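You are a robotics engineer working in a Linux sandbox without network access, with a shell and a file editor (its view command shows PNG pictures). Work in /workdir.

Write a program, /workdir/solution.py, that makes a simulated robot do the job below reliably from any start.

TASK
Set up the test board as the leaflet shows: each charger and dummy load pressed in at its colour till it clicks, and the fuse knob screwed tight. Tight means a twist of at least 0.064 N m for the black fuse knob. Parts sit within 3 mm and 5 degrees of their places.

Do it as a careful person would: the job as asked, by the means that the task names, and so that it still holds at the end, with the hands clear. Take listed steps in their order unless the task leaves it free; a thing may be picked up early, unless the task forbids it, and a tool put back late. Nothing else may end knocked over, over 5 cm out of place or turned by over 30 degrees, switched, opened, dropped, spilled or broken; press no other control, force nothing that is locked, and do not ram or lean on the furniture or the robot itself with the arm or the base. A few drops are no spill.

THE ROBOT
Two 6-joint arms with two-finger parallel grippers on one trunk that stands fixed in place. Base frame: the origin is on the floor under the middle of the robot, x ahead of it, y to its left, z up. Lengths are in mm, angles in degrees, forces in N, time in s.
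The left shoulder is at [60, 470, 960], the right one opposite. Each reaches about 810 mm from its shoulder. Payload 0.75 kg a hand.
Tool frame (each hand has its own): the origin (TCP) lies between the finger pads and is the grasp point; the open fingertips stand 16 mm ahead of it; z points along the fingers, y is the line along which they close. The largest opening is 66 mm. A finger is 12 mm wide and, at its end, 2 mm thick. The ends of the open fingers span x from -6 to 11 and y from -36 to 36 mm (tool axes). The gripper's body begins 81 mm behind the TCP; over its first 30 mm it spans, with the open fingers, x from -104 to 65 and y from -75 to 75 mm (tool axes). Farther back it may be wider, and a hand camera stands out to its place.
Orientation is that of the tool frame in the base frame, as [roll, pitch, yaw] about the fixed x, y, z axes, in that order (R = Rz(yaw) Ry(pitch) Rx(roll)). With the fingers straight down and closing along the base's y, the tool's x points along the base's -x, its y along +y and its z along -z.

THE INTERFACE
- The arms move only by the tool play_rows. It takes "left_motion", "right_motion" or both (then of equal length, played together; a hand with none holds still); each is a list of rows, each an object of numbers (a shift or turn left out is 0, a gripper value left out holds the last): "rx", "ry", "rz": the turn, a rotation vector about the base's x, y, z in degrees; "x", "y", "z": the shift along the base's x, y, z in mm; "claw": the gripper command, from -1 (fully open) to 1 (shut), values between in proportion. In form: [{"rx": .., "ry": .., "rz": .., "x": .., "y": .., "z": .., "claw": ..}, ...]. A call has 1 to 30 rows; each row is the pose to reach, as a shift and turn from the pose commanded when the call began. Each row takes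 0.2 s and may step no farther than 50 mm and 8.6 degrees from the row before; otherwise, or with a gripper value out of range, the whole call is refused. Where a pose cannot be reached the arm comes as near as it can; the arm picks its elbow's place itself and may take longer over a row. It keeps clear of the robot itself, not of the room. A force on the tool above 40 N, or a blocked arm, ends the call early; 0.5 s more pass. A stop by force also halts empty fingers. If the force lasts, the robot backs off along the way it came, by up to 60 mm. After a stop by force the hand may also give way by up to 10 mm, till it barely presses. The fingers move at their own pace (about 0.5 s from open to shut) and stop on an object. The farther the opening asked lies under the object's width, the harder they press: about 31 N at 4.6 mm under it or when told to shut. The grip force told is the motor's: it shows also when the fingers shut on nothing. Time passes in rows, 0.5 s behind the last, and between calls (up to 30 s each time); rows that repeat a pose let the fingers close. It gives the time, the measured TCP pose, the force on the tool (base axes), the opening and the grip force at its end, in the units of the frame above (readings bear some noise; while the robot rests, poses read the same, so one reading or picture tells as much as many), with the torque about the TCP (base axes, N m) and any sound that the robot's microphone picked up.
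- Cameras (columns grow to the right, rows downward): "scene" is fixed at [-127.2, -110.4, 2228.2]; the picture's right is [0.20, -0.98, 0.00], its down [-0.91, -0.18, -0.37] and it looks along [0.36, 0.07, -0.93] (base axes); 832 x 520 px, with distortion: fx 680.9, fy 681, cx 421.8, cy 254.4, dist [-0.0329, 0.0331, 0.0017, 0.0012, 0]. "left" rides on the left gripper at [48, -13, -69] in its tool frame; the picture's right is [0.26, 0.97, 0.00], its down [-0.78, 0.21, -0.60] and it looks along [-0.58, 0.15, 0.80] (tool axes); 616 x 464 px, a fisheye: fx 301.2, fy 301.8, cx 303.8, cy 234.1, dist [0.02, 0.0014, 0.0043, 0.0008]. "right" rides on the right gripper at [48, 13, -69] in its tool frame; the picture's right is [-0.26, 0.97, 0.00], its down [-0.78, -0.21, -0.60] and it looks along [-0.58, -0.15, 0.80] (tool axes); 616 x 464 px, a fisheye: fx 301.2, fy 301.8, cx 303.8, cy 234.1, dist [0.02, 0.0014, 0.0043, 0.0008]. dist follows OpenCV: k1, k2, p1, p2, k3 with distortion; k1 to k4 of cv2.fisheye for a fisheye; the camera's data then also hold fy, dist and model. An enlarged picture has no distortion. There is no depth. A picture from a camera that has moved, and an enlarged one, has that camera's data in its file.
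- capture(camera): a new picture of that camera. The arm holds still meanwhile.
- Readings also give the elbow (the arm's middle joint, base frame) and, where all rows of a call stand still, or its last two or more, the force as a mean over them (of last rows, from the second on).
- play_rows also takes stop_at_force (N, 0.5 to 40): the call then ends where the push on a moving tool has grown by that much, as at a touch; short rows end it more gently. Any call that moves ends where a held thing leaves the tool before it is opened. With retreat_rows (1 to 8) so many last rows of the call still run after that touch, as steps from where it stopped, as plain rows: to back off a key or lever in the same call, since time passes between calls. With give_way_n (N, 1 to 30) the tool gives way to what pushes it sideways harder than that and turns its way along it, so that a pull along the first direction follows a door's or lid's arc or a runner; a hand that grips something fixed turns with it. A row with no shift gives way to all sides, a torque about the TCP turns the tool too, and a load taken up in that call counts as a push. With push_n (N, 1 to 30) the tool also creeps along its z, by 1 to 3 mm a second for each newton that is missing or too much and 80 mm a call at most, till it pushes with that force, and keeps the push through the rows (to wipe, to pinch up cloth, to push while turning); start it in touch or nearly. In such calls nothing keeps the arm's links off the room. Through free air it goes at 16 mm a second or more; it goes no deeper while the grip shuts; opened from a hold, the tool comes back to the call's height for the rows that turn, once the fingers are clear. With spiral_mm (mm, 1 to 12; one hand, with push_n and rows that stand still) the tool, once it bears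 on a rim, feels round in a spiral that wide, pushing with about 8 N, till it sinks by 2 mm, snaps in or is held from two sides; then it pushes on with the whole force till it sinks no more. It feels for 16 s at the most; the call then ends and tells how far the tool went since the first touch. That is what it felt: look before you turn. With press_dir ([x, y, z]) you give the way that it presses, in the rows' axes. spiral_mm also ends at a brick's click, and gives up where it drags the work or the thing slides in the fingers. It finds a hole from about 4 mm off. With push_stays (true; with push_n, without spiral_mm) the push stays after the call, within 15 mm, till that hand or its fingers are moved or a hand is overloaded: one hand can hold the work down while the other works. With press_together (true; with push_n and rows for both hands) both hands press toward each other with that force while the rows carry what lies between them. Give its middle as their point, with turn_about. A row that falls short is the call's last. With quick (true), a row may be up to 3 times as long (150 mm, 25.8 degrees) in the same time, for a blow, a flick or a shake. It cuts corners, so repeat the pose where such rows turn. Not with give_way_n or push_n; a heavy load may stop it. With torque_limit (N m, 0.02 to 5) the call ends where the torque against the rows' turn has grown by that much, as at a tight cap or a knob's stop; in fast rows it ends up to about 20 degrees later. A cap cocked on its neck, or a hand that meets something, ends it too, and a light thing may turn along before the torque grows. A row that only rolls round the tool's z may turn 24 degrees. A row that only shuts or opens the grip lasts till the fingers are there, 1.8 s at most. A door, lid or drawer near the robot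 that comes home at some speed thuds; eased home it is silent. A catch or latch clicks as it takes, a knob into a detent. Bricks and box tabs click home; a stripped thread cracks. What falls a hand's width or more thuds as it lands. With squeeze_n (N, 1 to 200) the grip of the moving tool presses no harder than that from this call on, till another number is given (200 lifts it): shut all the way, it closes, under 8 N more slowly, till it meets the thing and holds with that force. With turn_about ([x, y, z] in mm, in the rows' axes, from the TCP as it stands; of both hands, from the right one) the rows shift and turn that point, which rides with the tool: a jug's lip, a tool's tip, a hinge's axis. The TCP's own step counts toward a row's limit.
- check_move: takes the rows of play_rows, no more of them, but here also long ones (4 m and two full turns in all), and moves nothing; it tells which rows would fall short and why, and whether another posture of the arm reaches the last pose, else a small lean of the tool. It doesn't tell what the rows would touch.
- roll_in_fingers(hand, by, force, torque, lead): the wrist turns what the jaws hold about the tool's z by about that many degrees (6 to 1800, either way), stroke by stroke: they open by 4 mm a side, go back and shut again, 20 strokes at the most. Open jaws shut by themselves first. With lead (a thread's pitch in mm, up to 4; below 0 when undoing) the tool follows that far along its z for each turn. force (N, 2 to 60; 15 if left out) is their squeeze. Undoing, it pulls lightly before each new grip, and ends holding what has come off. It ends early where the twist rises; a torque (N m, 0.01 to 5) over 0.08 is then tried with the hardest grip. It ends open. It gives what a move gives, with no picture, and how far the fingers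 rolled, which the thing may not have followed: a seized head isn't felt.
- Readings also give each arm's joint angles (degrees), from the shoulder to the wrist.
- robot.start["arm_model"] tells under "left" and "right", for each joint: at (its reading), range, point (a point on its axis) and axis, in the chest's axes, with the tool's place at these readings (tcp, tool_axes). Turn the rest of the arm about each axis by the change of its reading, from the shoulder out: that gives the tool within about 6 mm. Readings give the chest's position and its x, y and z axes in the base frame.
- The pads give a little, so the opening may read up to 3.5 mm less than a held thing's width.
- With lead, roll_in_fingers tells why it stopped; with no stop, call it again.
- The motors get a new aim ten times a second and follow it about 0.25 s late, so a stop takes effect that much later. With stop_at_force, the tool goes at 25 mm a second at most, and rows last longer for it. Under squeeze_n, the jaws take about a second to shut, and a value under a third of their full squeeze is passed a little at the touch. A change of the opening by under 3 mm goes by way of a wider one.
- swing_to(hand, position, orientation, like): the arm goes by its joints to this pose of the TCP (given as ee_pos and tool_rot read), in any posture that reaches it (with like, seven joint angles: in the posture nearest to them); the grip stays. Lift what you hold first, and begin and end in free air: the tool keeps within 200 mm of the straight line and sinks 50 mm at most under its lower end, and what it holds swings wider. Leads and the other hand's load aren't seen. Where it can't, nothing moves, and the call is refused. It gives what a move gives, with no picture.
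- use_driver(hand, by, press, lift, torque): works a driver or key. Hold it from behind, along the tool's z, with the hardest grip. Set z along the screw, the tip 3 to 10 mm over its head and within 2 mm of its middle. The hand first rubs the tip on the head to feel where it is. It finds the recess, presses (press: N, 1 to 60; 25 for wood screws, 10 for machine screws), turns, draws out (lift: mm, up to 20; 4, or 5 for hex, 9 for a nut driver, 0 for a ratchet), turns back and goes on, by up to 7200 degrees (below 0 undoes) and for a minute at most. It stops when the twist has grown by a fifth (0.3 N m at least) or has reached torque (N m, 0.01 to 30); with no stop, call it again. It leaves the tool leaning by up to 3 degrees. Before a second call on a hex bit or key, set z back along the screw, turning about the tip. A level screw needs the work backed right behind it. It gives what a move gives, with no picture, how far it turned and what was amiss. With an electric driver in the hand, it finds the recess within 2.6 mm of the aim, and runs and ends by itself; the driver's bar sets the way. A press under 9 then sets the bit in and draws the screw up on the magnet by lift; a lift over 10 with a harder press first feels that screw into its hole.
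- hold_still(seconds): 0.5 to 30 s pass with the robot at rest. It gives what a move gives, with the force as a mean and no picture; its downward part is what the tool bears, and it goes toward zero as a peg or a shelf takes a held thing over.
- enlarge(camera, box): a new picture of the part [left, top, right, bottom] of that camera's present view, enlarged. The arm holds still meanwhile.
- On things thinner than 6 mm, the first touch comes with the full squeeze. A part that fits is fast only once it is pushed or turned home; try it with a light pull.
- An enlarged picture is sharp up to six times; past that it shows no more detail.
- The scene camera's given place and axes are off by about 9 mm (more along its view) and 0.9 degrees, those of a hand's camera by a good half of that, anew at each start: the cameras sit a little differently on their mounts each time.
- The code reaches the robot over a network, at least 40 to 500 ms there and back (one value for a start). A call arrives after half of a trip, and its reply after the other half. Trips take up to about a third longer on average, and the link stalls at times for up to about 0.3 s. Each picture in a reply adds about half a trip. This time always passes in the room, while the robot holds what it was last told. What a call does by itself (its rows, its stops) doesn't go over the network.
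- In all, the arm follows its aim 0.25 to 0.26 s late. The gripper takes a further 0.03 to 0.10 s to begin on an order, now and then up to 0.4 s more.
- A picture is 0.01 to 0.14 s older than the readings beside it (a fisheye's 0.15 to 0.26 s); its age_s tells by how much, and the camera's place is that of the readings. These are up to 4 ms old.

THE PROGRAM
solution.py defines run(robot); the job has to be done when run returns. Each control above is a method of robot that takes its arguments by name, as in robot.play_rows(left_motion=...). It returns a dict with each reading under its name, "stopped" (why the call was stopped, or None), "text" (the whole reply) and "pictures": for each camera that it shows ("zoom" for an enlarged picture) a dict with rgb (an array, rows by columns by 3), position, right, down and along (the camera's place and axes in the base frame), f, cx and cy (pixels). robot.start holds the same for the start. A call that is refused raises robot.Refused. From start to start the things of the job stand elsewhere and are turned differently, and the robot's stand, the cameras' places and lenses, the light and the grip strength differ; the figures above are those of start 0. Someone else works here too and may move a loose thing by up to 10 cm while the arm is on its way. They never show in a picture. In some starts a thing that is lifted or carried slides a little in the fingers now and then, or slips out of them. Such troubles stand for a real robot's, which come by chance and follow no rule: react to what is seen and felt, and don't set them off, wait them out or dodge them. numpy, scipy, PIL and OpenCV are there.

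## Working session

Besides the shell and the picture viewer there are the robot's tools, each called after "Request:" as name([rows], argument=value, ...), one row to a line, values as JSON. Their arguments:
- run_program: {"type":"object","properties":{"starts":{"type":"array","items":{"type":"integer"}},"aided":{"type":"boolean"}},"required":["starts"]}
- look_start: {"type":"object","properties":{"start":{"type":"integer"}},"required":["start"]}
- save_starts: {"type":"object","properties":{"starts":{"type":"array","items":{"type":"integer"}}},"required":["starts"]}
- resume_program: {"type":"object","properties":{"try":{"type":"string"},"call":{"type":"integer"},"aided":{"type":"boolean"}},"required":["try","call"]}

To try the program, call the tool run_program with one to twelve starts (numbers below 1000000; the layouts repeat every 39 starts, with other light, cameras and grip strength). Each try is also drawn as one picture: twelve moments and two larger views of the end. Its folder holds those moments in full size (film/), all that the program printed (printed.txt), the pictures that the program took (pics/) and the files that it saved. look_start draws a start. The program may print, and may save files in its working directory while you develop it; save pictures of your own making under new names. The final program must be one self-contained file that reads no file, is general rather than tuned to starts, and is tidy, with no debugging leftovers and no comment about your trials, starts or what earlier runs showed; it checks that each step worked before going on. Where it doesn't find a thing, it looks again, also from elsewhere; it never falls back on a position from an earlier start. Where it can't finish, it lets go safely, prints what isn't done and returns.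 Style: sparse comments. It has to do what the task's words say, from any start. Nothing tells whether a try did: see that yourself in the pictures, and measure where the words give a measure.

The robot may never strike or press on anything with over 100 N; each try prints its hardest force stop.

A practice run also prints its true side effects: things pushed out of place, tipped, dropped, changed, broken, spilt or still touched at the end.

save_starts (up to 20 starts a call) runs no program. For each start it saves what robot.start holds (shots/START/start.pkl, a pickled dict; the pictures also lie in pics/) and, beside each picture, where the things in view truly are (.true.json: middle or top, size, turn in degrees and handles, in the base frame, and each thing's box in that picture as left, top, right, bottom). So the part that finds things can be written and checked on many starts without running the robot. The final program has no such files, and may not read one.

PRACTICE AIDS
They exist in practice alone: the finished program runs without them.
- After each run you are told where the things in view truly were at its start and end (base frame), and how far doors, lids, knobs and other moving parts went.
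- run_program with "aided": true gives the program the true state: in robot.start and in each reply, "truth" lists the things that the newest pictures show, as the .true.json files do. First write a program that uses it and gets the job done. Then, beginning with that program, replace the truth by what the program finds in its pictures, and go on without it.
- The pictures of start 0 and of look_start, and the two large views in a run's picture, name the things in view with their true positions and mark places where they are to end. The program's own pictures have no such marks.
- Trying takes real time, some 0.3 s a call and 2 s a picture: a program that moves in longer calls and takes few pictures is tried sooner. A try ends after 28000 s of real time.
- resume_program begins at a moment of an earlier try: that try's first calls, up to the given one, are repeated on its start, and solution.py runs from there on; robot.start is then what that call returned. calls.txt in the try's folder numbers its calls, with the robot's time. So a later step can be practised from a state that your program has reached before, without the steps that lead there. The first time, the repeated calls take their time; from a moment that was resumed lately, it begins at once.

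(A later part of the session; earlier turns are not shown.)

```bash
cd /workdir/dev; cat src/f_bench.py src/e_parts.py
```

```text
# ---------------------------------------------------------------- the bench

GRID_LOW, GRID_HIGH, CELL = np.array([0.0, -800]), np.array([1000.0, 900]), 2.0
GRID = np.stack(np.meshgrid(*(np.arange(a, b, CELL) for a, b in zip(GRID_LOW, GRID_HIGH)), [TABLE], indexing="ij"), -1)[:, :, 0]
BLOCK_HALF, BLOCK_TOP = np.array([75.0, 100]), TABLE + 26
BLOCK_BOX = corners((*-BLOCK_HALF, -26), (*BLOCK_HALF, 0))
ROLL_TOP = TABLE + 48
ROLL_BOX = np.vstack([circle(Z * z, 60.5, 24)[:, :3] for z in (0, -48)])


def paint_block(x, y):
    inner = (np.abs(x) < BLOCK_HALF[0]) & (np.abs(y) < BLOCK_HALF[1])
    ring = (np.abs(x) < BLOCK_HALF[0] + 24) & (np.abs(y) < BLOCK_HALF[1] + 24) & ~inner
    return {"block": inner / inner.sum() - ring / ring.sum(), "bench": (ring / ring.sum() - inner / inner.sum()) / 2}


def paint_roll(x, y):
    ring = np.abs(np.hypot(x, y) - 52) < 8
    rest = (np.hypot(x, y) < 76) & ~ring
    return {"yellow": ring / ring.sum() - rest / rest.sum() / 2}


def cells(points):
    index = np.clip(np.round((points[..., :2] - GRID_LOW) / CELL).astype(int), 0, np.array(GRID.shape[:2]) - 1)
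    return index[..., 0], index[..., 1]


def footprint(points):
    out = np.zeros(GRID.shape[:2], np.uint8)
    outline = cv2.convexHull(((points[:, :2] - GRID_LOW) / CELL)[:, ::-1].astype(np.float32))
    return cv2.fillConvexPoly(out, np.round(outline * 8).astype(np.int32), 1, shift=3) > 0


class Relief:
    """Heights over the bench, grown sideways by several margins."""

    def __init__(self, heights, margins=(2, 4, 6, 10), above=2.5):
        self.margins = np.array(margins)
        self.layers = np.dstack([cv2.dilate(heights, disc(m / CELL)) for m in margins]) + np.float32(above)

    def room(self, tools, points):
        """The widest margin that the points keep at each tool pose, or 0."""
        if not tools.size:
            return np.zeros(tools.shape[:-2])
        rows = np.moveaxis(tools[..., :3, :], -2, 0).reshape(3, -1, 4).astype(np.float32)
        x, y, z = rows @ np.vstack([points.T, np.ones(len(points))]).astype(np.float32)
        under = cv2.remap(self.layers, (y - float(GRID_LOW[1])) / CELL, (x - float(GRID_LOW[0])) / CELL, cv2.INTER_NEAREST,
                          borderMode=cv2.BORDER_REPLICATE).reshape(z.shape + (-1,))
        return np.max([(z > under[..., k]).all(1) * m for k, m in enumerate(self.margins)], 0).reshape(tools.shape[:-2])


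class Bench:
    """Where the things are, and which parts of the bench have been seen bare."""

    def __init__(self):
        self.board, self.blocks, self.roll = None, [], None
        self.parts = [Part(kind, colour) for kind in (CHARGER, LOAD) for colour in COLOURS] + [Part(KNOB, "black")]
        self.seen, self.bare = np.zeros((2,) + GRID.shape[:2], bool)
        self.clutter, self.ground, self.misses = 105, None, {}
        self.grasps = {kind: Grasps(kind) for kind in SPOTS}

    def mounted(self):
        return [part for part in self.parts if part.done]

    def set_board(self, T):
        for part in self.mounted():
            part.T = T @ inv(self.board) @ part.T
        self.board = T

    def solids(self, without=()):
        """The convex pieces of all known things."""
        found = [apply(T, BLOCK_BOX) for T in self.blocks]
        found += [apply(T, box) for T, box, name in ((self.board, BOARD_BOX, "board"), (self.roll, ROLL_BOX, "roll"))
                  if T is not None and name not in without]
        return found + [apply(part.T, piece) for part in self.parts if part.T is not None and not part.held and part not in without
                        for piece in (part.kind.body, part.kind.stem_box)]

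    def find_blocks(self, views):
        edges, fits = rectangle((0, 0, 0), BLOCK_HALF, 4, 5), []
        for view in views:
            for place, score in TopView(view, BLOCK_TOP, (150, -600), (900, 700), 5.0).matches(paint_block, 160, np.arange(0, 180, 5.0), 3):
                if score > 0.6:
                    T = flat_pose(place[0], place[1], BLOCK_TOP, place[2])
                    fits.append(fit_edges([view], lambda eye: edges, T, (12, 8, 5, 3, 2), (15, 15, 0.5, 0.3, 0.3, 6)))
        found = []
        for T in [fit.T for fit in sorted(fits, key=Fit.merit, reverse=True) if fit.merit() > 0.4 * len(edges)] + self.blocks:
            if all(gap(T, other)[0] > 150 for other in found):
                found.append(T)
        self.blocks = found[:2]

    def find_roll(self, views):
        found = [TopView(view, ROLL_TOP, (150, -600), (900, 800), 3.0).matches(paint_roll, 78, np.zeros(1), 1)[0] for view in views]
        place, score = max(found, key=lambda item: item[1])
        if score > 0.45:
            self.roll = flat_pose(place[0], place[1], ROLL_TOP, 0)

    def levels(self, view, pixel):
        """The levels on which something that shows at a pixel may rest, and whether they have holes."""
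        found, covered = [], False
        for T, half in [(T, BLOCK_HALF) for T in self.blocks] + [(self.board, BOARD_HALF)]:
            outside = (np.abs(apply(inv(T), view.on_level(pixel, T[2, 3] + 20))[:2]) - half).max()
            found += [(T[2, 3], True)] * int(outside < 8)
            covered |= outside < -25
        return found + [(TABLE, False)] * int(not covered)

    def patches(self, view, part):
        """The middles of the patches of colour that could be this part."""
        mask = (view.material(part.colour) & (view.hidden == 0)).astype(np.uint8)
        mask = cv2.morphologyEx(mask, cv2.MORPH_OPEN, disc(max(1, 1.3 * view.bench_scale)))
        ground = view.material("bench") | (view.material("white") | view.material("grey")) & part.astray
        for solid in self.solids():
            ground |= view.mask(solid) > 0
        count, labels, stats, middles = cv2.connectedComponentsWithStats(mask)
        for k in range(1, count):
            scale = view.scale(view.on_level(middles[k], TABLE + 25))
            on_bench = view.ray(middles[k])[2] < -0.4 and np.all(np.abs(view.on_level(middles[k], TABLE + 25)[:2] - (520, 0)) < (360, 660))
            if part.kind.areas[0] < stats[k, cv2.CC_STAT_AREA] / scale ** 2 < part.kind.areas[1] and on_bench:
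                distance = cv2.distanceTransform((labels != k).astype(np.uint8), cv2.DIST_L2, 3) / scale
                ring = (distance > 5) & (distance < 14)
                if ground[ring].sum() > 0.45 * (ground | (view.hidden == 0))[ring].sum():
                    yield middles[k]

    def uncluttered(self, view):
        """The same view without the colours of the board, the tape roll and the parts already mounted, and without sheen on black."""
        def cover(places, low, high):
            return sum(view.mask(apply(self.board, corners(place + low, place + high))) for place in places) > 0
        view, sockets = copy.copy(view), SOCKETS.values()
        view.material("bench")
        view.ignored = dict.fromkeys(COLOURS + ("black",), cover(sockets, (-27, -46, 0), (27, -26, 0)))
        for name, own in (("white", cover(sockets, (-26, -22, 0), (26, 22, 0))), ("black", cover([FUSE], (-18, -18, 0), (18, 18, 0)))):
            astray = any(part.astray and part.colour == name and not part.done for part in self.parts)
            view.ignored[name] = view.ignored[name] | (own if astray else view.mask(apply(self.board, BOARD_BOX * 1.02)) > 0)
        if self.roll is not None:
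            for name in ("yellow", "white", "black"):
                view.ignored[name] = view.ignored[name] | (view.mask(apply(self.roll, ROLL_BOX * 1.04)) > 0)
        for part in self.mounted():
            view.ignored[part.colour] = view.ignored[part.colour] | (view.mask(apply(part.T, part.kind.body * 1.15)) > 0)
        view.masks = {name: mask & ~view.ignored.get(name, np.False_) for name, mask in view.masks.items()}
        black = (view.masks["black"] & (view.hidden == 0)).astype(np.uint8)
        view.masks["black"] = cv2.morphologyEx(black, cv2.MORPH_CLOSE, disc(min(6 * view.bench_scale, 30))) > 0
        return view

    def leads(self, views, parts):
        """What could be the parts in the views, as (score, part, fit), the likeliest first."""
        found = []
        for view in map(self.uncluttered, views):
            for part in parts:
                for pixel in self.patches(view, part):
                    score, fit = recognise(view, part, pixel, self.levels(view, pixel))
                    if score > 0.7:
                        shown = view.free(view.project(apply(fit.T, part.kind.shell))).mean()
                        found.append((score - 1 + shown, part, fit))
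        return sorted(found, key=lambda lead: -lead[0])

    def observe(self, views):
        """Takes in wide views. Parts that stand plainly in a block are known from them; the rest get leads."""
        self.find_blocks(views)
        self.find_roll(views)
        parts, placed = [part for part in self.parts if not part.done and not part.held], []
        for score, part, fit in self.leads(views, parts):
            middle = apply(fit.T, part.kind.middle)
            if any(other.colour == part.colour and norm(middle - spot) < 32 for other, spot in placed):
                continue
            first = all(other is not part for other, _ in placed)
            placed.append((part, middle))
            if first and part.sure and score > 1.45 and 10 < norm(middle - apply(part.T, part.kind.middle)) < 160:
                part.sure = False
            if first and not part.sure:
                part.T, part.sunk, part.leads = fit.T, fit.sunk, []
                part.sure = fit.sunk and score > 1.45 and fit.T[2, 3] < BLOCK_TOP + 3
            part.leads += [fit.T] * (not part.sure and len(part.leads) < 4)
        for view in views:
            self.note_bare(view)

    def confirm(self, view, part):
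        """Finds a part in a close view, in whatever way it rests."""
        leads = self.leads([view], [part])
        part.sure = bool(leads) and leads[0][0] > 1.35
        if part.sure:
            part.T, part.sunk, part.leads = leads[0][2].T, leads[0][2].sunk, []

    def refine(self, view, part):
        """Corrects a part's pose in a close view; if it isn't there, it may be elsewhere in the picture."""
        view = self.uncluttered(view)
        guesses = part.T, align(view, part, [part.T], 14)[0][1]
        fit = fit_resting(view, part, guesses, part.sunk, (6, 6, 1, 1.2, 1.2, 8), (6, 6, 3, 5, 5, 8))
        if fit.share + fit.tint > 1.45 or (fit.share > 0.7 and fit.tint > 0.15 and gap(fit.T, part.T)[0] < 6):
            part.T = fit.T
        else:
            self.confirm(view, part)

    def shows(self, view, part):
        """Whether a mounted part can be made out in its seat."""
        view = copy.copy(view)
        for other in self.mounted():
            if other is not part and (other.colour != part.colour or other.kind is LOAD) and \
                    norm(apply(other.T, other.kind.middle) - view.eye) < norm(apply(part.T, part.kind.middle) - view.eye):
                view.hide(apply(other.T, other.kind.body))
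        fit = max((fit_edges([view], lambda eye: part.kind.plain_edges(eye, False), shifted(part.T, Z * rise), (5, 3, 2, 2),
                             (1.2, 1.2, 0.6, 1, 1, 1)) for rise in (0, 2, 4)), key=Fit.merit)
        trace('shows', part.name, fit.share, fit.count, (fit.T - part.T)[:3, 3])
        return fit.share > (0.68 if part.kind is KNOB else 0.55) and fit.count > 45

    def note_bare(self, view):
        known = np.zeros_like(view.hidden)
        for solid in self.solids():
            known |= view.mask(solid)
        known = cv2.dilate(known, disc(2 + 4 * view.bench_scale))
        pixels = view.project(GRID)
        seen = view.free(pixels) & ((GRID - view.eye) @ view.T[:3, 2] > 10)
        self.seen, self.ground = self.seen | seen, None
        self.bare |= seen & (sample((view.material("bench") | known).astype(np.uint8), pixels) > 0)

    def surroundings(self):
        """What isn't known counts as tall, and as rising farther back, where it joins the things behind and beside the bench."""
        unknown = cv2.morphologyEx((~self.bare).astype(np.uint8), cv2.MORPH_OPEN, disc(3)) > 0
        labels = ndimage.label(unknown)[0]
        x, y = GRID[..., 0], GRID[..., 1]
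        tall = (labels == labels[-1, 0]) & unknown & ((x > 600) | (y > 560) | (self.seen & (x > 330)))
        slope = np.clip(2 * CELL * cv2.distanceTransform(tall.astype(np.uint8), cv2.DIST_L2, 3), self.clutter, 320)
        rise = np.select([tall & (y > 600), tall, x < 185, unknown & (x > 290)], [2000, slope, 95, 55], unknown * 6.0)
        return (TABLE + rise).astype(np.float32)

    def heights(self, without=()):
        if self.ground is None:
            self.ground = self.surroundings()
        heights = self.ground.copy()
        for solid in self.solids(without):
            covered = footprint(solid)
            np.maximum(heights, solid[:, 2].max(), out=heights, where=covered, casting="unsafe")
        return heights

# ---------------------------------------------------------------- the parts

OUTLINE, CREASE, STEM, PORT, FIN = range(5)


def with_sense(edges, eye, middle):
    """Marks on which side of each edge the middle of its solid lies."""
    edges[:, 6] = np.sign((np.cross(eye - edges[:, :3], edges[:, 3:6]) * (middle - edges[:, :3])).sum(1))
    return edges


def box_edges(eye, low, high, radius, step):
    """The edges of a rounded box that show from the eye."""
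    middle, half = (np.array(high) + low) / 2, (np.array(high) - low) / 2
    found = [np.zeros((0, 8))]
    for k, a, b in itertools.product(range(3), (-1, 1), (-1, 1)):
        along, u, v = np.eye(3)[[k, k - 2, k - 1]] * [[1], [a], [b]]
        centre = middle + (u + v) * (half - radius)
        sight = eye - centre
        showing = [sight @ face > radius for face in (u, v)]
        if any(showing):
            out = unit(u + v if all(showing) else u * (sight @ v) - v * (sight @ u))
            centre = centre + radius * out * np.sign(out @ (u + v))
            reach = along * (half[k] - radius - 0.5)
            found.append(line(centre - reach, centre + reach, step, 0, CREASE if all(showing) else OUTLINE))
    return with_sense(np.vstack(found), eye, middle)


def rod_edges(eye, foot, radius, length, step):
    """The two sides of an upright rod, and those parts of its rims that show from the eye."""
    side = unit(np.cross(Z, eye - foot))
    lean = min(radius / max(norm((eye - foot)[:2]), 1e-3), 1)
    found = [line(p + Z * 0.5, p + Z * (length - 0.5), step) for p in
             foot + radius * (np.outer((-1, 1), side) * np.sqrt(1 - lean ** 2) + np.cross(side, Z) * lean) if lean < 0.9]
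    for end, facing in ((foot, eye[2] < foot[2]), (foot + Z * length, eye[2] > foot[2] + length)):
        rim = circle(end, radius, int(6.3 * radius / step))
        near = ((eye - rim[:, :3]) * (rim[:, :3] - end)).sum(1) > 0
        rim[:, 7] = np.where(near & facing, CREASE, OUTLINE)
        found.append(rim[facing | near])
    return with_sense(np.vstack(found), eye, foot + Z * length / 2)


def behind_box(eye, points, low, high):
    rays = points - eye
    ends = (np.array([low, high])[:, None] - eye) / np.where(np.abs(rays) < 1e-9, 1e-9, rays)
    enter, leave = ends.min(0).max(1), ends.max(0).min(1)
    return (enter < leave) & (enter < 1) & (leave > 0)


class Kind:
    """The shape of a part. Its frame lies in the middle of the face that seats, with z up and x along the wider side."""

    def __init__(self, name, half, height, stem_half, stem):
        self.name, self.half, self.height, self.stem = name, np.array(half, float), height, stem
        self.low, self.high = np.r_[-self.half, 0], np.r_[self.half, height]
        self.middle, self.tip = Z * height / 2, -Z * stem
        self.body = corners(self.low, self.high)
        if name == "knob":
            self.body = np.vstack([circle(Z * z, half[0], 16)[:, :3] for z in (0, height)])
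        self.areas = {"charger": (450, 6000), "load": (130, 1500), "knob": (250, 1400)}[name]
        self.stem_box = corners((-stem_half[0], -stem_half[1], -stem), (*stem_half, 0))
        self.hull = np.vstack([self.body, self.stem_box])
        self.shell = np.vstack([shell(self.low, self.high, 9), shell(*self.stem_box[[0, -1]], 9)])

    def rests(self, level, holes, leaning):
        """The ways of resting on a level, each as (how likely it is, its poses)."""
        upright, lying = [0] if self.name == "knob" else range(0, 180, 15), range(0, 360, 15)
        ways = [(0, rot(X * 90), lying), (-0.04, rot(X * 180), upright), (0.04 if self.name == "knob" else -0.04, np.eye(3), upright)]
        ways += [(-0.01, rot(Y * 90), lying)] * (self.name != "knob") + [(-0.1, rot(X * tilt), lying) for tilt in (58, 74, 115) if leaning]
        ways = [(odds - 0.05 * holes, -(self.hull @ R[2]).min(), R, yaws) for odds, R, yaws in ways] + [(0.06, 0, np.eye(3), upright)] * holes
        return [(odds, [pose(Z * (level + rise), spin(2, yaw) @ R) for yaw in yaws]) for odds, rise, R, yaws in ways]

    def fins(self, eye):
        """The rims of a load's cooling fins, which are brighter than the gaps between them."""
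        rims = np.vstack([rectangle(Z * (z + 0.7 * up), self.half, 1.5, 3.0, -up, FIN) for z in range(15, 32, 4) for up in (-1, 1)][1:])
        sight = unit(eye - rims[:, :3])
        return rims[((sight * np.cross(rims[:, 3:6], Z)).sum(1) > 0.3) & (rims[:, 6] * sight[:, 2] > -0.35)]

    def edges(self, eye, stem=True):
        if self.name == "knob":
            body = rod_edges(eye, Z * 0.3, 12.9, self.height - 0.6, 1.5)
            extra = [rod_edges(eye, -8 * Z, 5, 8, 1.5), rod_edges(eye, self.tip, 2.5, self.stem - 8, 1.5)]
        elif self.name == "load":
            body = np.vstack([box_edges(eye, self.low, (*self.half, 12), 1.2, 1.0), box_edges(eye, (*-self.half, 34), self.high, 1.0, 1.0)])
            body = body[(body[:, 7] == OUTLINE) & ~behind_box(eye, body[:, :3], self.low + (0.5, 0.5, 13), self.high - 0.5)]
            body = np.vstack([body, self.fins(eye)])
            extra = [box_edges(eye, *self.stem_box[[0, -1]], 0.3, 1.2)]
        else:
            body = box_edges(eye, self.low, self.high, 0.3, 2.0)
            extra = [rod_edges(eye, X * x + self.tip, 2, self.stem, 1.8) for x in (-9.5, 9.5)]
            if eye[2] > self.height + 10:
                body = np.vstack([body, rectangle(Z * self.height, (6.6, 3.6), 2.5, 1.0, 0, PORT)])
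        if not stem:
            return body
        extra = np.vstack(extra)
        extra[:, 7] = STEM
        return np.vstack([body, extra[~behind_box(eye, extra[:, :3], self.low - 0.3, self.high)]])

    def plain_edges(self, eye, stem):
        """The edges as they show against any background."""
        edges = self.edges(eye, stem)
        edges[:, 6] *= edges[:, 7] == FIN
        return edges


CHARGER = Kind("charger", (18, 12), 44.0, (11.5, 2), 19.0)
LOAD = Kind("load", (11, 7), 38.0, (4.15, 1.25), 6.5)
KNOB = Kind("knob", (13, 13), 18.0, (3.5, 3.5), 19.0)


def painted(view, kind, T, origin, size, k):
    """The coloured surface of a part, drawn k times as large as in the view."""
    canvas = np.zeros((size, size), np.uint8)
    layers = [(kind.body, 1)]
    if kind is LOAD:
        layers = [(corners((*-kind.half, a), (*kind.half, b)), ink) for a, b, ink in ((0, 12, 1), (14, 34, 0), (34, 38, 1))]
        layers = layers if apply(inv(T), view.eye)[2] > 20 else layers[::-1]
    for points, ink in layers:
        cv2.fillConvexPoly(canvas, np.round((view.outline(apply(T, points)) - origin) * k * 8).astype(np.int32), ink, shift=3)
    return canvas


def align(view, part, guesses, span, level=True):
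    """Slides each guessed pose over the patch of the part's colour; returns (score, pose), best first."""
    kind, found = part.kind, []
    anchor = apply(guesses[0], kind.middle)
    k, half = 1.3 / view.scale(anchor), int(1.3 * norm(kind.high - kind.middle)) + 10
    corner = view.project(anchor) - (half + int(1.3 * span)) / k
    evidence = np.where(view.material(part.colour), 1, view.ignored.get(part.colour, 0) * part.astray - 1).astype(np.float32) * (view.hidden == 0)
    window = cv2.warpAffine(cv2.GaussianBlur(evidence, (0, 0), max(0.5 / k, 0.3)), np.c_[k * np.eye(2), -k * corner],
                            (2 * (half + int(1.3 * span)),) * 2)
    for T in guesses:
        middle = apply(T, kind.middle)
        inner = painted(view, kind, T, view.project(middle) - half / k, 2 * half, k)
        ring = cv2.dilate(inner, np.ones((9, 9), np.uint8)) - inner
        template = inner / max(inner.sum(), 1) * 0.6 - ring / max(ring.sum(), 1) * 0.4
        _, score, _, best = cv2.minMaxLoc(cv2.matchTemplate(window, template.astype(np.float32), cv2.TM_CCORR))
        ray = view.ray(corner + (np.array(best) + half) / k)
        normal = Z if level else ray
        found.append((score, shifted(T, view.eye + ray * ((middle - view.eye) @ normal) / (ray @ normal) - middle)))
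    return sorted(found, key=lambda item: -item[0])


def fit_part(view, part, T, stem=True, **options):
    """Fits a part's outline to the patch of its colour, then all its edges to the picture."""
    def outline(eye):
        edges = part.kind.edges(eye, False)
        return edges[edges[:, 7] == OUTLINE]

    def everything(eye):
        return part.kind.plain_edges(eye, stem)
    options.setdefault("prior", T)
    reaches = [r for r in (26, 17, 11, 7) if r < 2.5 * view.scale(T[:3, 3])]
    snug = fit_edges([view.stencil(part.colour)], outline, T, reaches + [5], **options).T
    return max(fit_edges([view], everything, snug, reaches[-2:] + [5, 3, 2, 2], **options),
               fit_edges([view], everything, T, reaches + [5, 3, 2, 2], **options), key=Fit.merit)


def fit_resting(view, part, guesses, sunk, flat, leaning):
    """The best fit of a resting part, either way round; flat and leaning tell how far it may be from the guesses."""
    kind = part.kind

    def fit(T, sunk):
        found = fit_part(view, part, T, not sunk, sigma=flat if np.abs(T[2, :3]).max() > 0.99 else leaning)
        found.sunk, found.tint = sunk, align(view, part, [found.T], 2)[0][0]
        return found
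    best = other = first = max((fit(T, sunk) for T in guesses), key=Fit.merit)
    lying = abs(first.T[2, 2]) < 0.15
    for _ in range(2 if lying else int(part.astray and first.T[2, 2] > 0.9)):
        middle = apply(other.T, kind.middle)
        twin, ray = turned(other.T, (Z if lying else Y) * 180, middle), middle - view.eye
        drop = apply(other.T, kind.body if sunk else kind.hull)[:, 2].min() - apply(twin, kind.hull)[:, 2].min()
        other = fit(shifted(twin, ray / ray[2] * drop), False)
        best = max(best, other, key=lambda found: found.support() / len(first.hits) + found.tint)
    return best


def fit_held(view, part, tool, held):
    """The pose of a part between the fingers: as it was taken, unless it has plainly slid or swung about their closing line."""
    view = view.unhidden()
    T, pad, y = tool @ held, apply(tool, PAD), tool[:3, 1]
    options = dict(axes=tool[:3, :3], prior=T)
    still = fit_part(view, part, T, sigma=(1, 0.7, 1, 0.5, 0.8, 0.5), **options)
    if still.share > 0.82 and gap(still.T, T)[1] < 3:
        return still
    ranked = align(view, part, [shifted(turned(T, y * swing, pad), tool[:3, 2] * slide)
                                for swing in (0, -8, 8, -16, 16, -26, 26) for slide in (0, -4, 4)], 10, False)
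    moved = max((fit_part(view, part, guess, sigma=(6, 1.5, 6, 0.6, 12, 0.6), **options)
                 for guess in [still.T] + [guess for _, guess in ranked[:4]]), key=Fit.support)
    return moved if moved.support() > still.support() + (0.06 + gap(moved.T, still.T)[1] / 130) * len(still.hits) else still


def recognise(view, part, pixel, levels):
    """The best (score, fit) for a part that shows around a pixel and rests on one of the levels."""
    kind, ways = part.kind, []
    close = view.scale(view.on_level(pixel, TABLE)) > 1.6
    for level, holes in levels:
        for odds, guesses in kind.rests(level, holes, close):
            middles = [apply(T, kind.middle) for T in guesses]
            spot = view.on_level(pixel, middles[0][2])
            score, T = align(view, part, [shifted(T, spot - m) for T, m in zip(guesses, middles)], 16)[0]
            ways.append((score + odds, odds, T, abs(T[2, 3] - level) < 1))
    ways.sort(key=lambda way: -way[0])
    found = [(0, None)]
    for score, odds, T, sunk in ways[:5 if close else 1]:
        if score > max(ways[0][0] - 0.22, 0.3):
            fit = fit_resting(view, part, [T], sunk, (10, 10, 0.7, 1, 1, 15), (10, 10, 4, 6, 6, 15))
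            found.append((fit.share + fit.tint + odds, fit))
    return max(found, key=lambda item: item[0])


class Part:
    """A thing to be mounted; T is where it was last seen, and seat where it belongs on the board.

    One that is astray may lie anywhere, even on the board or on the leaflet."""

    def __init__(self, kind, colour):
        self.kind, self.colour, self.name = kind, colour, colour + " " + kind.name
        self.seat = pose(FUSE if kind is KNOB else SOCKETS[colour] + Z * CHARGER.height * (kind is LOAD))
        self.T, self.leads, self.failures = None, [], 0
        self.sure = self.sunk = self.held = self.done = self.astray = False
```

```bash
cd /workdir/dev; cat src/c_arm.py; cat t71.py; cat x_trace.py; cat build.sh
```

```text
# ---------------------------------------------------------------- arms

UPPER, FORE, HAND = np.array([60.0, 0, 300]), 300.0, 199.7
JOINT_LOW = np.array([-170, -95, 24, -160, 14, -168.0])
JOINT_HIGH = np.array([170, 69, 151, 160, 118, 168.0])
FRICTION = np.array([0.22, 0.65, 0.42, 0.13, 0.1, 0.28])     # lag of a moving joint, degrees
SAG = np.array([0, -1.0, -0.55, 0, 0, 0])
STIFFNESS = np.array([80, 200, 200, 60, 80, 17.0])          # N m per radian
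PACE = np.array([0.21, 0.21, 0.21, 0.15, 0.15, 0.13])        # rows per degree
PARKED = np.array([0.0, -40, 122, 0, 98, 0])
OPEN = 66.0
ZOOM_FIELD = np.array([255.0, 195])                         # how far from a picture's centre zooms reach
PAD = np.array([4.0, 0, 11])                                # middle of the pads' touch, in the tool's frame


def shoulder(side):
    return np.array([60.0, 470 * SIDES[side], 959.9])


def spin(axis, angle):
    """Rotation matrices about y (axis 1) or z (axis 2) for any array of angles."""
    angle = np.radians(angle)
    i, j = (2, 0) if axis == 1 else (0, 1)
    R = np.zeros(np.shape(angle) + (3, 3))
    R[..., axis, axis] = 1
    R[..., i, i] = R[..., j, j] = np.cos(angle)
    R[..., j, i], R[..., i, j] = np.sin(angle), -np.sin(angle)
    return R


def chain(side, q):
    """Elbow, wrist and tool pose for joint angles (last axis)."""
    q = np.moveaxis(np.asarray(q, float), -1, 0)
    waist = spin(2, q[0])
    elbow = shoulder(side) + waist @ spin(1, q[1]) @ UPPER
    fore = waist @ spin(1, q[1] + q[2])
    wrist = elbow + FORE * fore[..., 2]
    T = np.zeros(q.shape[1:] + (4, 4))
    T[..., :3, :3] = fore @ spin(2, q[3]) @ spin(1, q[4]) @ spin(2, q[5])
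    T[..., :3, 3], T[..., 3, 3] = wrist + HAND * T[..., :3, 2], 1
    return elbow, wrist, T


def forward(side, q):
    return chain(side, q)[2]


def inverse(side, T):
    """Joint angles (elbow up, wrist bent forward) for tool poses; a stretched elbow where out of reach."""
    w = T[..., :3, 3] - HAND * T[..., :3, 2] - shoulder(side)
    a, d, lean = norm(UPPER), norm(w), np.degrees(np.arctan2(UPPER[0], UPPER[2]))
    bend = np.arccos(np.clip((d ** 2 - a ** 2 - FORE ** 2) / (2 * a * FORE), -1, 1))
    upper = np.arctan2(norm(w[..., :2]), w[..., 2]) - np.arctan2(FORE * np.sin(bend), a + FORE * np.cos(bend))
    q = [heading(w), np.degrees(upper) - lean, np.degrees(bend) + lean]
    M = np.swapaxes(spin(2, q[0]) @ spin(1, q[1] + q[2]), -1, -2) @ T[..., :3, :3]
    q += [heading(M[..., :, 2]), np.degrees(np.arccos(np.clip(M[..., 2, 2], -1, 1))),
          np.degrees(np.arctan2(M[..., 2, 1], -M[..., 2, 0]))]
    return np.stack(q, -1)


def tool_axes(yaw, tilt=0.0, roll=0.0):
    """Fingers down, leaning by tilt toward the heading yaw, then rolled about their own axis."""
    return spin(2, yaw) @ spin(1, 180 - np.asarray(tilt, float)) @ spin(2, roll)


# Sections of a finger (z, then the extent in x and in y) and boxes around the rest of the hand, in the tool's frame.
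FINGER = np.array([(16.5, -1, 11, 0, 2.5), (-33, -18, 18, 3, 20), (-48, -26, 30, 5, 27), (-81, -25, 26, 6, 29)])
HAND_BOXES = [((-26, -79, -104), (26, 79, -77)), ((36, -28, -94), (70, 28, -62)), ((-105, -26, -151), (-30, 26, -95)),
              ((-40, -45, -170), (45, 45, -104)), ((-38, -38, -240), (38, 38, -170))]


def shell(low, high, step):
    """Points on the surface of a box."""
    points = np.array(list(itertools.product(*(np.linspace(a, b, int(np.ceil((b - a) / step)) + 1) for a, b in zip(low, high)))))
    return points[np.any(np.isclose(points, low) | np.isclose(points, high), 1)]


def finger_points():
    points = []
    for z in np.r_[16.5:-20:-4, -26:-82:-7.5]:
        x0, x1, y0, y1 = (np.interp(-z, -FINGER[:, 0], column) for column in FINGER.T[1:])
        points.append(np.insert(shell((x0, y0), (x1, y1), 6 if z > -20 else 13), 2, z, 1))
    return np.vstack(points)


FINGER_POINTS = finger_points()
BODY_POINTS = np.vstack([shell(low, high, 18 if high[2] > -80 else 28) for low, high in HAND_BOXES])


def hand_points(width):
    finger = FINGER_POINTS + Y * width / 2
    return np.vstack([finger, finger * (1, -1, 1), BODY_POINTS])


class Arm:
    """One arm, with what has been learned about its base, joint offsets, camera mount and friction."""

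    def __init__(self, robot, side):
        self.robot, self.side = robot, side
        self.offset, self.mount, self.stand = np.zeros(6), np.eye(4), np.eye(4)
        self.sag, self.friction = SAG.copy(), FRICTION.copy()
        self.white, self.clicks, self.adrift = None, 0, True
        self.part, self.held, self.span, self.tries = None, None, 0.0, 0
        self.read(robot.start)
        self.command = self.q.copy()
        self.lens = robot.start["pictures"][side]
        self.camera_place = inv(forward(side, self.q)) @ View(self.lens).T

    def read(self, reply):
        R = Rotation.from_euler("xyz", reply[self.side + "_tool_rot"], degrees=True).as_matrix()
        self.q = inverse(self.side, pose(reply[self.side + "_ee_pos"], R))
        self.posture = reply[self.side + "_joint angles"]
        self.force = np.array(reply[self.side + "_ft_force"])
        self.torque = np.array(reply[self.side + "_ft_torque"])
        self.width = reply[self.side + "_gripper_width"]

    def call(self, control, **arguments):
        try:
            reply = control(**arguments)
        except self.robot.Refused as refusal:
            raise Trouble("the robot refused: " + str(refusal)) from refusal
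        if self.side + "_ee_pos" in reply:
            self.read(reply)
        heard = " ".join(row for row in reply["text"].splitlines() if row.startswith("heard"))
        self.clicks += heard.count("snap") - heard.count("pop")
        return reply

    def tool_at(self, q):
        return self.stand @ forward(self.side, q + self.offset)

    @property
    def tool(self):
        return self.tool_at(self.q)

    @property
    def camera(self):
        return self.camera_place @ self.mount

    def joints(self, T):
        return inverse(self.side, inv(self.stand) @ T) - self.offset

    def jacobian(self, q, point):
        """Millimetres of a point that rides on the tool, and degrees of turn, per degree of each joint."""
        moves = self.tool_at(q + 1e-3 * np.eye(6)) @ inv(self.tool_at(q))
        return np.array([np.r_[apply(M, point) - point, rotvec(M[:3, :3])] for M in moves]).T / 1e-3

    def slack(self, T):
        """Roughly in degrees, how far tool poses keep from the limits of joints and reach, from the trunk and from the shelf."""
        q = self.joints(T)
        reach = norm(T[..., :3, 3] - HAND * T[..., :3, 2] - shoulder(self.side))
        elbow = SIDES[self.side] * norm(UPPER) * np.sin(np.radians(q[..., 1] + 11.3)) * np.sin(np.radians(q[..., 0]))
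        limits = [np.minimum(q - JOINT_LOW, JOINT_HIGH - q).min(-1), (603 - reach) / 2, (T[..., 0, 3] - 240) / 2, (95 - elbow) / 3]
        return np.min(limits, 0)

    def play(self, commands, width=None, **options):
        """Plays joint commands as rows, with one opening for all or one for each; returns why the robot stopped, if it did."""
        path, last = [], self.command
        for q, opening in zip(commands, np.broadcast_to(width, len(commands))):
            probes = forward(self.side, np.linspace(last, q, 5))
            rows = 4 * (np.array([gap(*probes[k:k + 2]) for k in range(4)]) / (46, 8)).max()
            rows = abs(q[5] - last[5]) / 22 if np.array_equal(q[:5], last[:5]) else max(rows, np.abs(q - last).max() / 9)
            path += [(step, opening) for step in np.linspace(last, q, int(rows) + 2)[1:]]
            last = q
        for k in range(0, len(path), 30):
            start, rows = forward(self.side, self.command), []
            for q, opening in path[k:k + 30]:
                T = forward(self.side, q)
                values = np.r_[T[:3, 3] - start[:3, 3], rotvec(T[:3, :3] @ start[:3, :3].T)]
                rows.append(dict(zip(("x", "y", "z", "rx", "ry", "rz"), values.round(4).tolist())))
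                if opening is not None:
                    rows[-1]["claw"] = float(np.clip(1 - 2 * opening / OPEN, -1, 1))
            reply = self.call(self.robot.play_rows, **{self.side + "_motion": rows}, **options)
            stopped = reply["stopped"] or next((name for name in reply if "out of reach" in name), None)
            if stopped:
                trace('SHORT', [row for row in reply["text"].splitlines() if "out of reach" in row])
                self.command, self.adrift = self.q + self.lead(self.q), True
                return stopped
            self.command = q
        return None

    def anchor(self):
        """Makes the robot's commanded pose a known one, which it isn't at the start or after a stop."""
        command = self.q + self.lead(self.q)
        T = forward(self.side, command)
        angles = Rotation.from_matrix(T[:3, :3]).as_euler("xyz", degrees=True)
        self.call(self.robot.swing_to, hand=self.side, position=T[:3, 3].tolist(), orientation=angles.tolist(), like=list(self.posture))
        self.command, self.adrift = command, False

    def lead(self, q, way=0):
        """How far the command must be ahead of joints that move that way; the shoulder's grows with its load."""
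        out = norm((chain(self.side, q)[1] - shoulder(self.side))[:2]) / 400 - 1
        return self.sag + way * self.friction + np.array([0, 0.68, 0, 0, 0, 0]) * out * (0.55 * way - 1)

    def follow(self, path, learn=True, width=None, **options):
        """Moves along joint positions, leading each joint by its sag and friction."""
        commands, start, last, way = [], self.q, self.q, np.zeros(6)
        for q in path:
            way = np.where(np.abs(q - last) > 0.02, np.sign(q - last), way)
            commands.append(q + self.lead(q, way))
            last = q
        stopped = self.play(commands + commands[-1:], width, **options)
        if learn and not self.adrift:
            error = np.clip(self.command - self.q - self.lead(self.q, way), -1, 1) * np.abs(way)
            self.sag = np.clip(self.sag + (0.45 if np.abs(self.q - start).max() > 4 else 0.25) * error, SAG - 1.1, SAG + 1.1)
            self.friction = np.clip(self.friction + 0.07 * error * way, 0.5 * FRICTION, 1.7 * FRICTION)
        return stopped

    def straight(self, T, step=20.0, start=None):
        """Joint positions along the straight line to a pose."""
        start = self.tool if start is None else start
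        distance, angle = gap(start, T)
        turn = rotvec(T[:3, :3] @ start[:3, :3].T)
        parts = np.linspace(0, 1, int(max(distance / step, angle / (0.3 * step))) + 2)[1:]
        return self.joints(np.array([pose(start[:3, 3] + t * (T[:3, 3] - start[:3, 3]), rot(t * turn) @ start[:3, :3])
                                     for t in parts]))

    def move(self, T, step=20.0, **options):
        path = self.straight(T, step)
        if np.abs(np.diff(np.vstack([self.q, path]), axis=0)).max() > 40 or path[:, 2].min() < 13:
            raise Trouble("the arm cannot follow that line")
        self.go(path, **options)

    def lift(self, **options):
        """Raises the hand straight up, slowly at first."""
        self.go(self.joints(np.array([shifted(self.tool, Z * rise) for rise in (4, 9, 15, 22, 30, 42, 55)])), **options)

    def go(self, path, **options):
        stopped = self.follow(path, **options)
        if stopped:
            raise Trouble("the arm was stopped: " + stopped)

    def settle(self, T, point=PAD, within=(1.0, 1.5), angle=1.5, tries=8, glide=Z):
        """Corrects in small steps, each with few joints, till the tool's point is where the pose puts it.

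        within gives the tolerances across the direction glide and in height."""
        weights = np.diag(1 / np.r_[within[0], within, [angle] * 3])
        weights[:2, 2] = -glide[:2] / glide[2] / within[0]
        for attempt in range(tries + 1):
            now = self.tool
            miss = weights @ np.r_[apply(T, point) - apply(now, point), rotvec(T[:3, :3] @ now[:3, :3].T)]
            worst = max(norm(miss[:2]), abs(miss[2]), norm(miss[3:]))
            if worst < 1 + 0.06 * attempt or attempt == tries:
                return worst
            J = weights @ self.jacobian(self.q, apply(now, point))
            options = []
            for used in itertools.product((0, 1), repeat=6):
                step = np.linalg.lstsq(J * used, miss, rcond=None)[0]
                options.append((norm(miss - J @ step) ** 2 + 0.1 ** 2 * ((J * used) ** 2).sum(), step))
            self.go([self.q + min(options[1:], key=lambda option: option[0])[1]])

    def strain(self, force, point, q=None):
        """How far the joints' commands must lead for a point of the tool to push with that force."""
        slopes = self.jacobian(self.q if q is None else q, point)[:3]
        return np.degrees(np.degrees(slopes).T @ force / 1000 / STIFFNESS)

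    def grip(self, width, **options):
        self.play([self.command] * 2, width, **options)

    def relax(self):
        """Takes the strain out of the joints, but for a light push down."""
        easy = self.q + self.lead(self.q) + self.strain(-Z * 3, apply(self.tool, PAD))
        self.play(list(np.linspace(self.command, easy, int(np.abs(easy - self.command).max() / 1.5) + 2)[1:]) + [easy] * 2)

    def let_go(self, opening):
        self.relax()
        self.grip(opening)
        self.lift()

    def outline(self, width):
        """Points on the hand and on what it holds, in the tool's frame."""
        points = hand_points(width)
        return points if self.part is None else np.vstack([points, apply(self.held, self.part.kind.shell)])

    def mask_hand(self, view, tool, width, grow):
        for sign in (-1, 1):
            finger = (FINGER_POINTS + Y * width / 2) * (1, sign, 1)
            for piece in (finger[finger[:, 2] > -34], finger[finger[:, 2] < -33]):
                view.hide(apply(tool, piece), grow)

    def sight(self, tools, points, width=OPEN):
        """The share of the points that the camera would see from each of the tool poses."""
        view = View(self.lens, self.camera)
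        self.mask_hand(view, np.eye(4), width, 3)
        if self.part is not None:
            view.hide(apply(self.held, self.part.kind.hull))
        pixels = view.project((points - tools[:, None, :3, 3]) @ tools[:, :3, :3])
        return (view.free(pixels) & np.all(np.abs(pixels - view.centre) < ZOOM_FIELD, -1)).mean(1)

    def look(self, points):
        """An enlarged picture around the points."""
        whole = View(self.lens, self.tool @ self.camera)
        pixels = np.clip(whole.project(points), whole.centre - ZOOM_FIELD, whole.centre + ZOOM_FIELD)
        half = np.clip(np.ptp(pixels, axis=0).max() / 2, 50, ZOOM_FIELD)
        slack = ZOOM_FIELD - half
        middle = np.clip((pixels.min(0) + pixels.max(0)) / 2, whole.centre - slack, whole.centre + slack)
        box = [int(v) for v in np.r_[middle - half, middle + half]]
        view = View(self.call(self.robot.enlarge, camera=self.side, box=box)["pictures"]["zoom"], white=self.white)
        view.arm, view.q, view.width, view.told = self, self.q, self.width, inv(forward(self.side, self.q)) @ view.T
        self.place(view)
        return view

    def place(self, view):
        """Gives a view its camera's place as it is known now, and hides the fingers in it."""
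        tool = self.tool_at(view.q)
        view.T, view.hidden = tool @ view.told @ self.mount, np.zeros_like(view.hidden)
        self.mask_hand(view, tool, view.width, 4)
exec(open('/workdir/dev/t50.py').read().split("if __name__")[0])
def job_at(d,t):
    ts=sorted(int(f.split('job')[-1][:-4]) for f in glob.glob(d+'/job*.pkl')); return load_job(f"{d}/job{max(x for x in ts if x<=t)}.pkl")
def view_at(V,t,job):
    v=min(V,key=lambda v:abs(v.info['t']-t)); i=v.info; arm=job.arms[i['side']=='right']; arm.mask_hand(v,i['tool'],i['width'],4); return v
if sys.argv[0].endswith('t71.py'):
  ims=[]
  for d,t0,t1,k in (('036_start164',1047,1075,10),('036_start194',765,800,10)):
    d='/workdir/runs/'+d; V=run_views(d); job=job_at(d,t0); part=job.bench.parts[k]
    for w in V:
        if t0<=w.info['t']<=t1:
            v=view_at(V,w.info['t'],job); u=job.bench.uncluttered(v)
            P=list(job.bench.patches(u,part))
            print(w.info['t'],w.info['side'],'white',v.white,'scale %.1f'%v.scale(v.on_level(v.centre,TABLE)),[(p.round(),) +(lambda s,f:(round(s,2),f and round(f.share,2)))(*recognise(u,part,p,job.bench.levels(u,p))) for p in P])
            c=v.rgb.copy(); c[u.material(part.colour)]=(255,0,255); ims.append(np.hstack([v.rgb,c]) if len(ims)<0 else c)
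            pix=v.project(apply(part.T,part.kind.middle)).astype(int)
            if v.inside(pix,10): print('   tints',np.median((tints(v.image(1.0))-v.white)[pix[1]-6:pix[1]+6,pix[0]-6:pix[0]+6].reshape(-1,3),0),v.rgb[pix[1],pix[0]])
  sheet([i[...,::-1] for i in ims],4,size=(380,380))

import os
np.set_printoptions(precision=2,suppress=True,linewidth=250)
_log=open('trace.txt','w')
def _f(v):
    if isinstance(v,(float,np.floating)): return f'{v:.2f}'
    if isinstance(v,tuple): return '('+' '.join(map(_f,v))+')'
    return ' '.join(str(v).split())
def trace(*a): print(_calls[0],*map(_f,a),file=_log,flush=True)
_calls=[0]; _read=Arm.read
def _r(self,reply):
    _calls[0]=round(reply['time_s'])
    if reply.get('stopped'): trace('STOP',reply['stopped'])
    _read(self,reply)
Arm.read=_r
_call=Arm.call
def _c(self,control,**k):
    reply=_call(self,control,**k); h=[r for r in reply['text'].splitlines() if r.startswith('heard')]
    if h: trace('SOUND',h)
    return reply
Arm.call=_c
_rec=Job.recover
def _rc(self):
    import sys; trace('TROUBLE',sys.exc_info()[1]); _rec(self)
Job.recover=_rc

import pickle,zlib,time as _time
_t0=_time.time(); _n=[0]
def _dump(job,name):
    robots=[a.robot for a in job.arms]; keep=[a.lens for a in job.arms]
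    for a in job.arms: a.robot=None; a.lens={**a.lens,'rgb':np.zeros((464,616,3),np.uint8)}
    def plain(o): return o
    class P(pickle.Pickler):
        def persistent_id(self,o):
            if isinstance(o,Kind): return 'K'+o.name
            if isinstance(o,type) and o.__name__ in('Job','Arm','Bench','Part','View','Grasps'): return 'C'+o.__name__
    import io; b=io.BytesIO(); P(b).dump(job); open(name,'wb').write(zlib.compress(b.getvalue(),1))
    for a,r,k in zip(job.arms,robots,keep): a.robot=r; a.lens=k
def load_job(name):
    import io
    class U(pickle.Unpickler):
        def persistent_load(self,p): return globals()[p[1:].upper() if p[0]=='K' else p[1:]]
    return U(io.BytesIO(zlib.decompress(open(name,'rb').read()))).load()
_adv=Job.advance
def _a(self,parts):
    _dump(self,f'job{_calls[0]}.pkl'); trace('--- advance wall',round(_time.time()-_t0),'cpu',round(_time.process_time())); return _adv(self,parts)
Job.advance=_a
_look=Arm.look; _views=[]
def _l(self,points):
    v=_look(self,points); P=self.part
    _views.append(dict(t=_calls[0],side=self.side,q=self.q,width=self.width,T=v.T,f=v.f,centre=v.centre,white=self.white,tool=self.tool,told=v.told,held=self.held,part=P and P.name)); pickle.dump(_views,open('views.pkl','wb')); return v
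Arm.look=_l

_play=Arm.play; _plays=[]
def _p(self,commands,width=None,**k):
    import sys
    rec=dict(side=self.side,q0=self.q.copy(),c0=self.command.copy(),cs=np.array(commands),sag=self.sag.copy(),fr=self.friction.copy(),who=[sys._getframe(i).f_code.co_name for i in range(1,5)],held=self.part and self.part.name)
    out=_play(self,commands,width,**k); rec.update(t=_calls[0],q=self.q.copy(),stop=out,force=self.force,torque=self.torque,joints=_last[0][self.side+'_joint angles'] if _last[0] else None); _plays.append(rec)
    if len(_plays)%10==0: pickle.dump(_plays,open('plays.pkl','wb'))
    return out
Arm.play=_p
_last=[None]; _r2=Arm.read
def _r3(self,reply):
    _last[0]=reply if self.side+'_joint angles' in reply else None; _r2(self,reply)
Arm.read=_r3
#!/bin/bash
# build.sh [experiment.py]
cd /workdir/dev; cat src/*.py $1 > ../solution.py; python3 -m py_compile ../solution.py && wc -l ../solution.py
```

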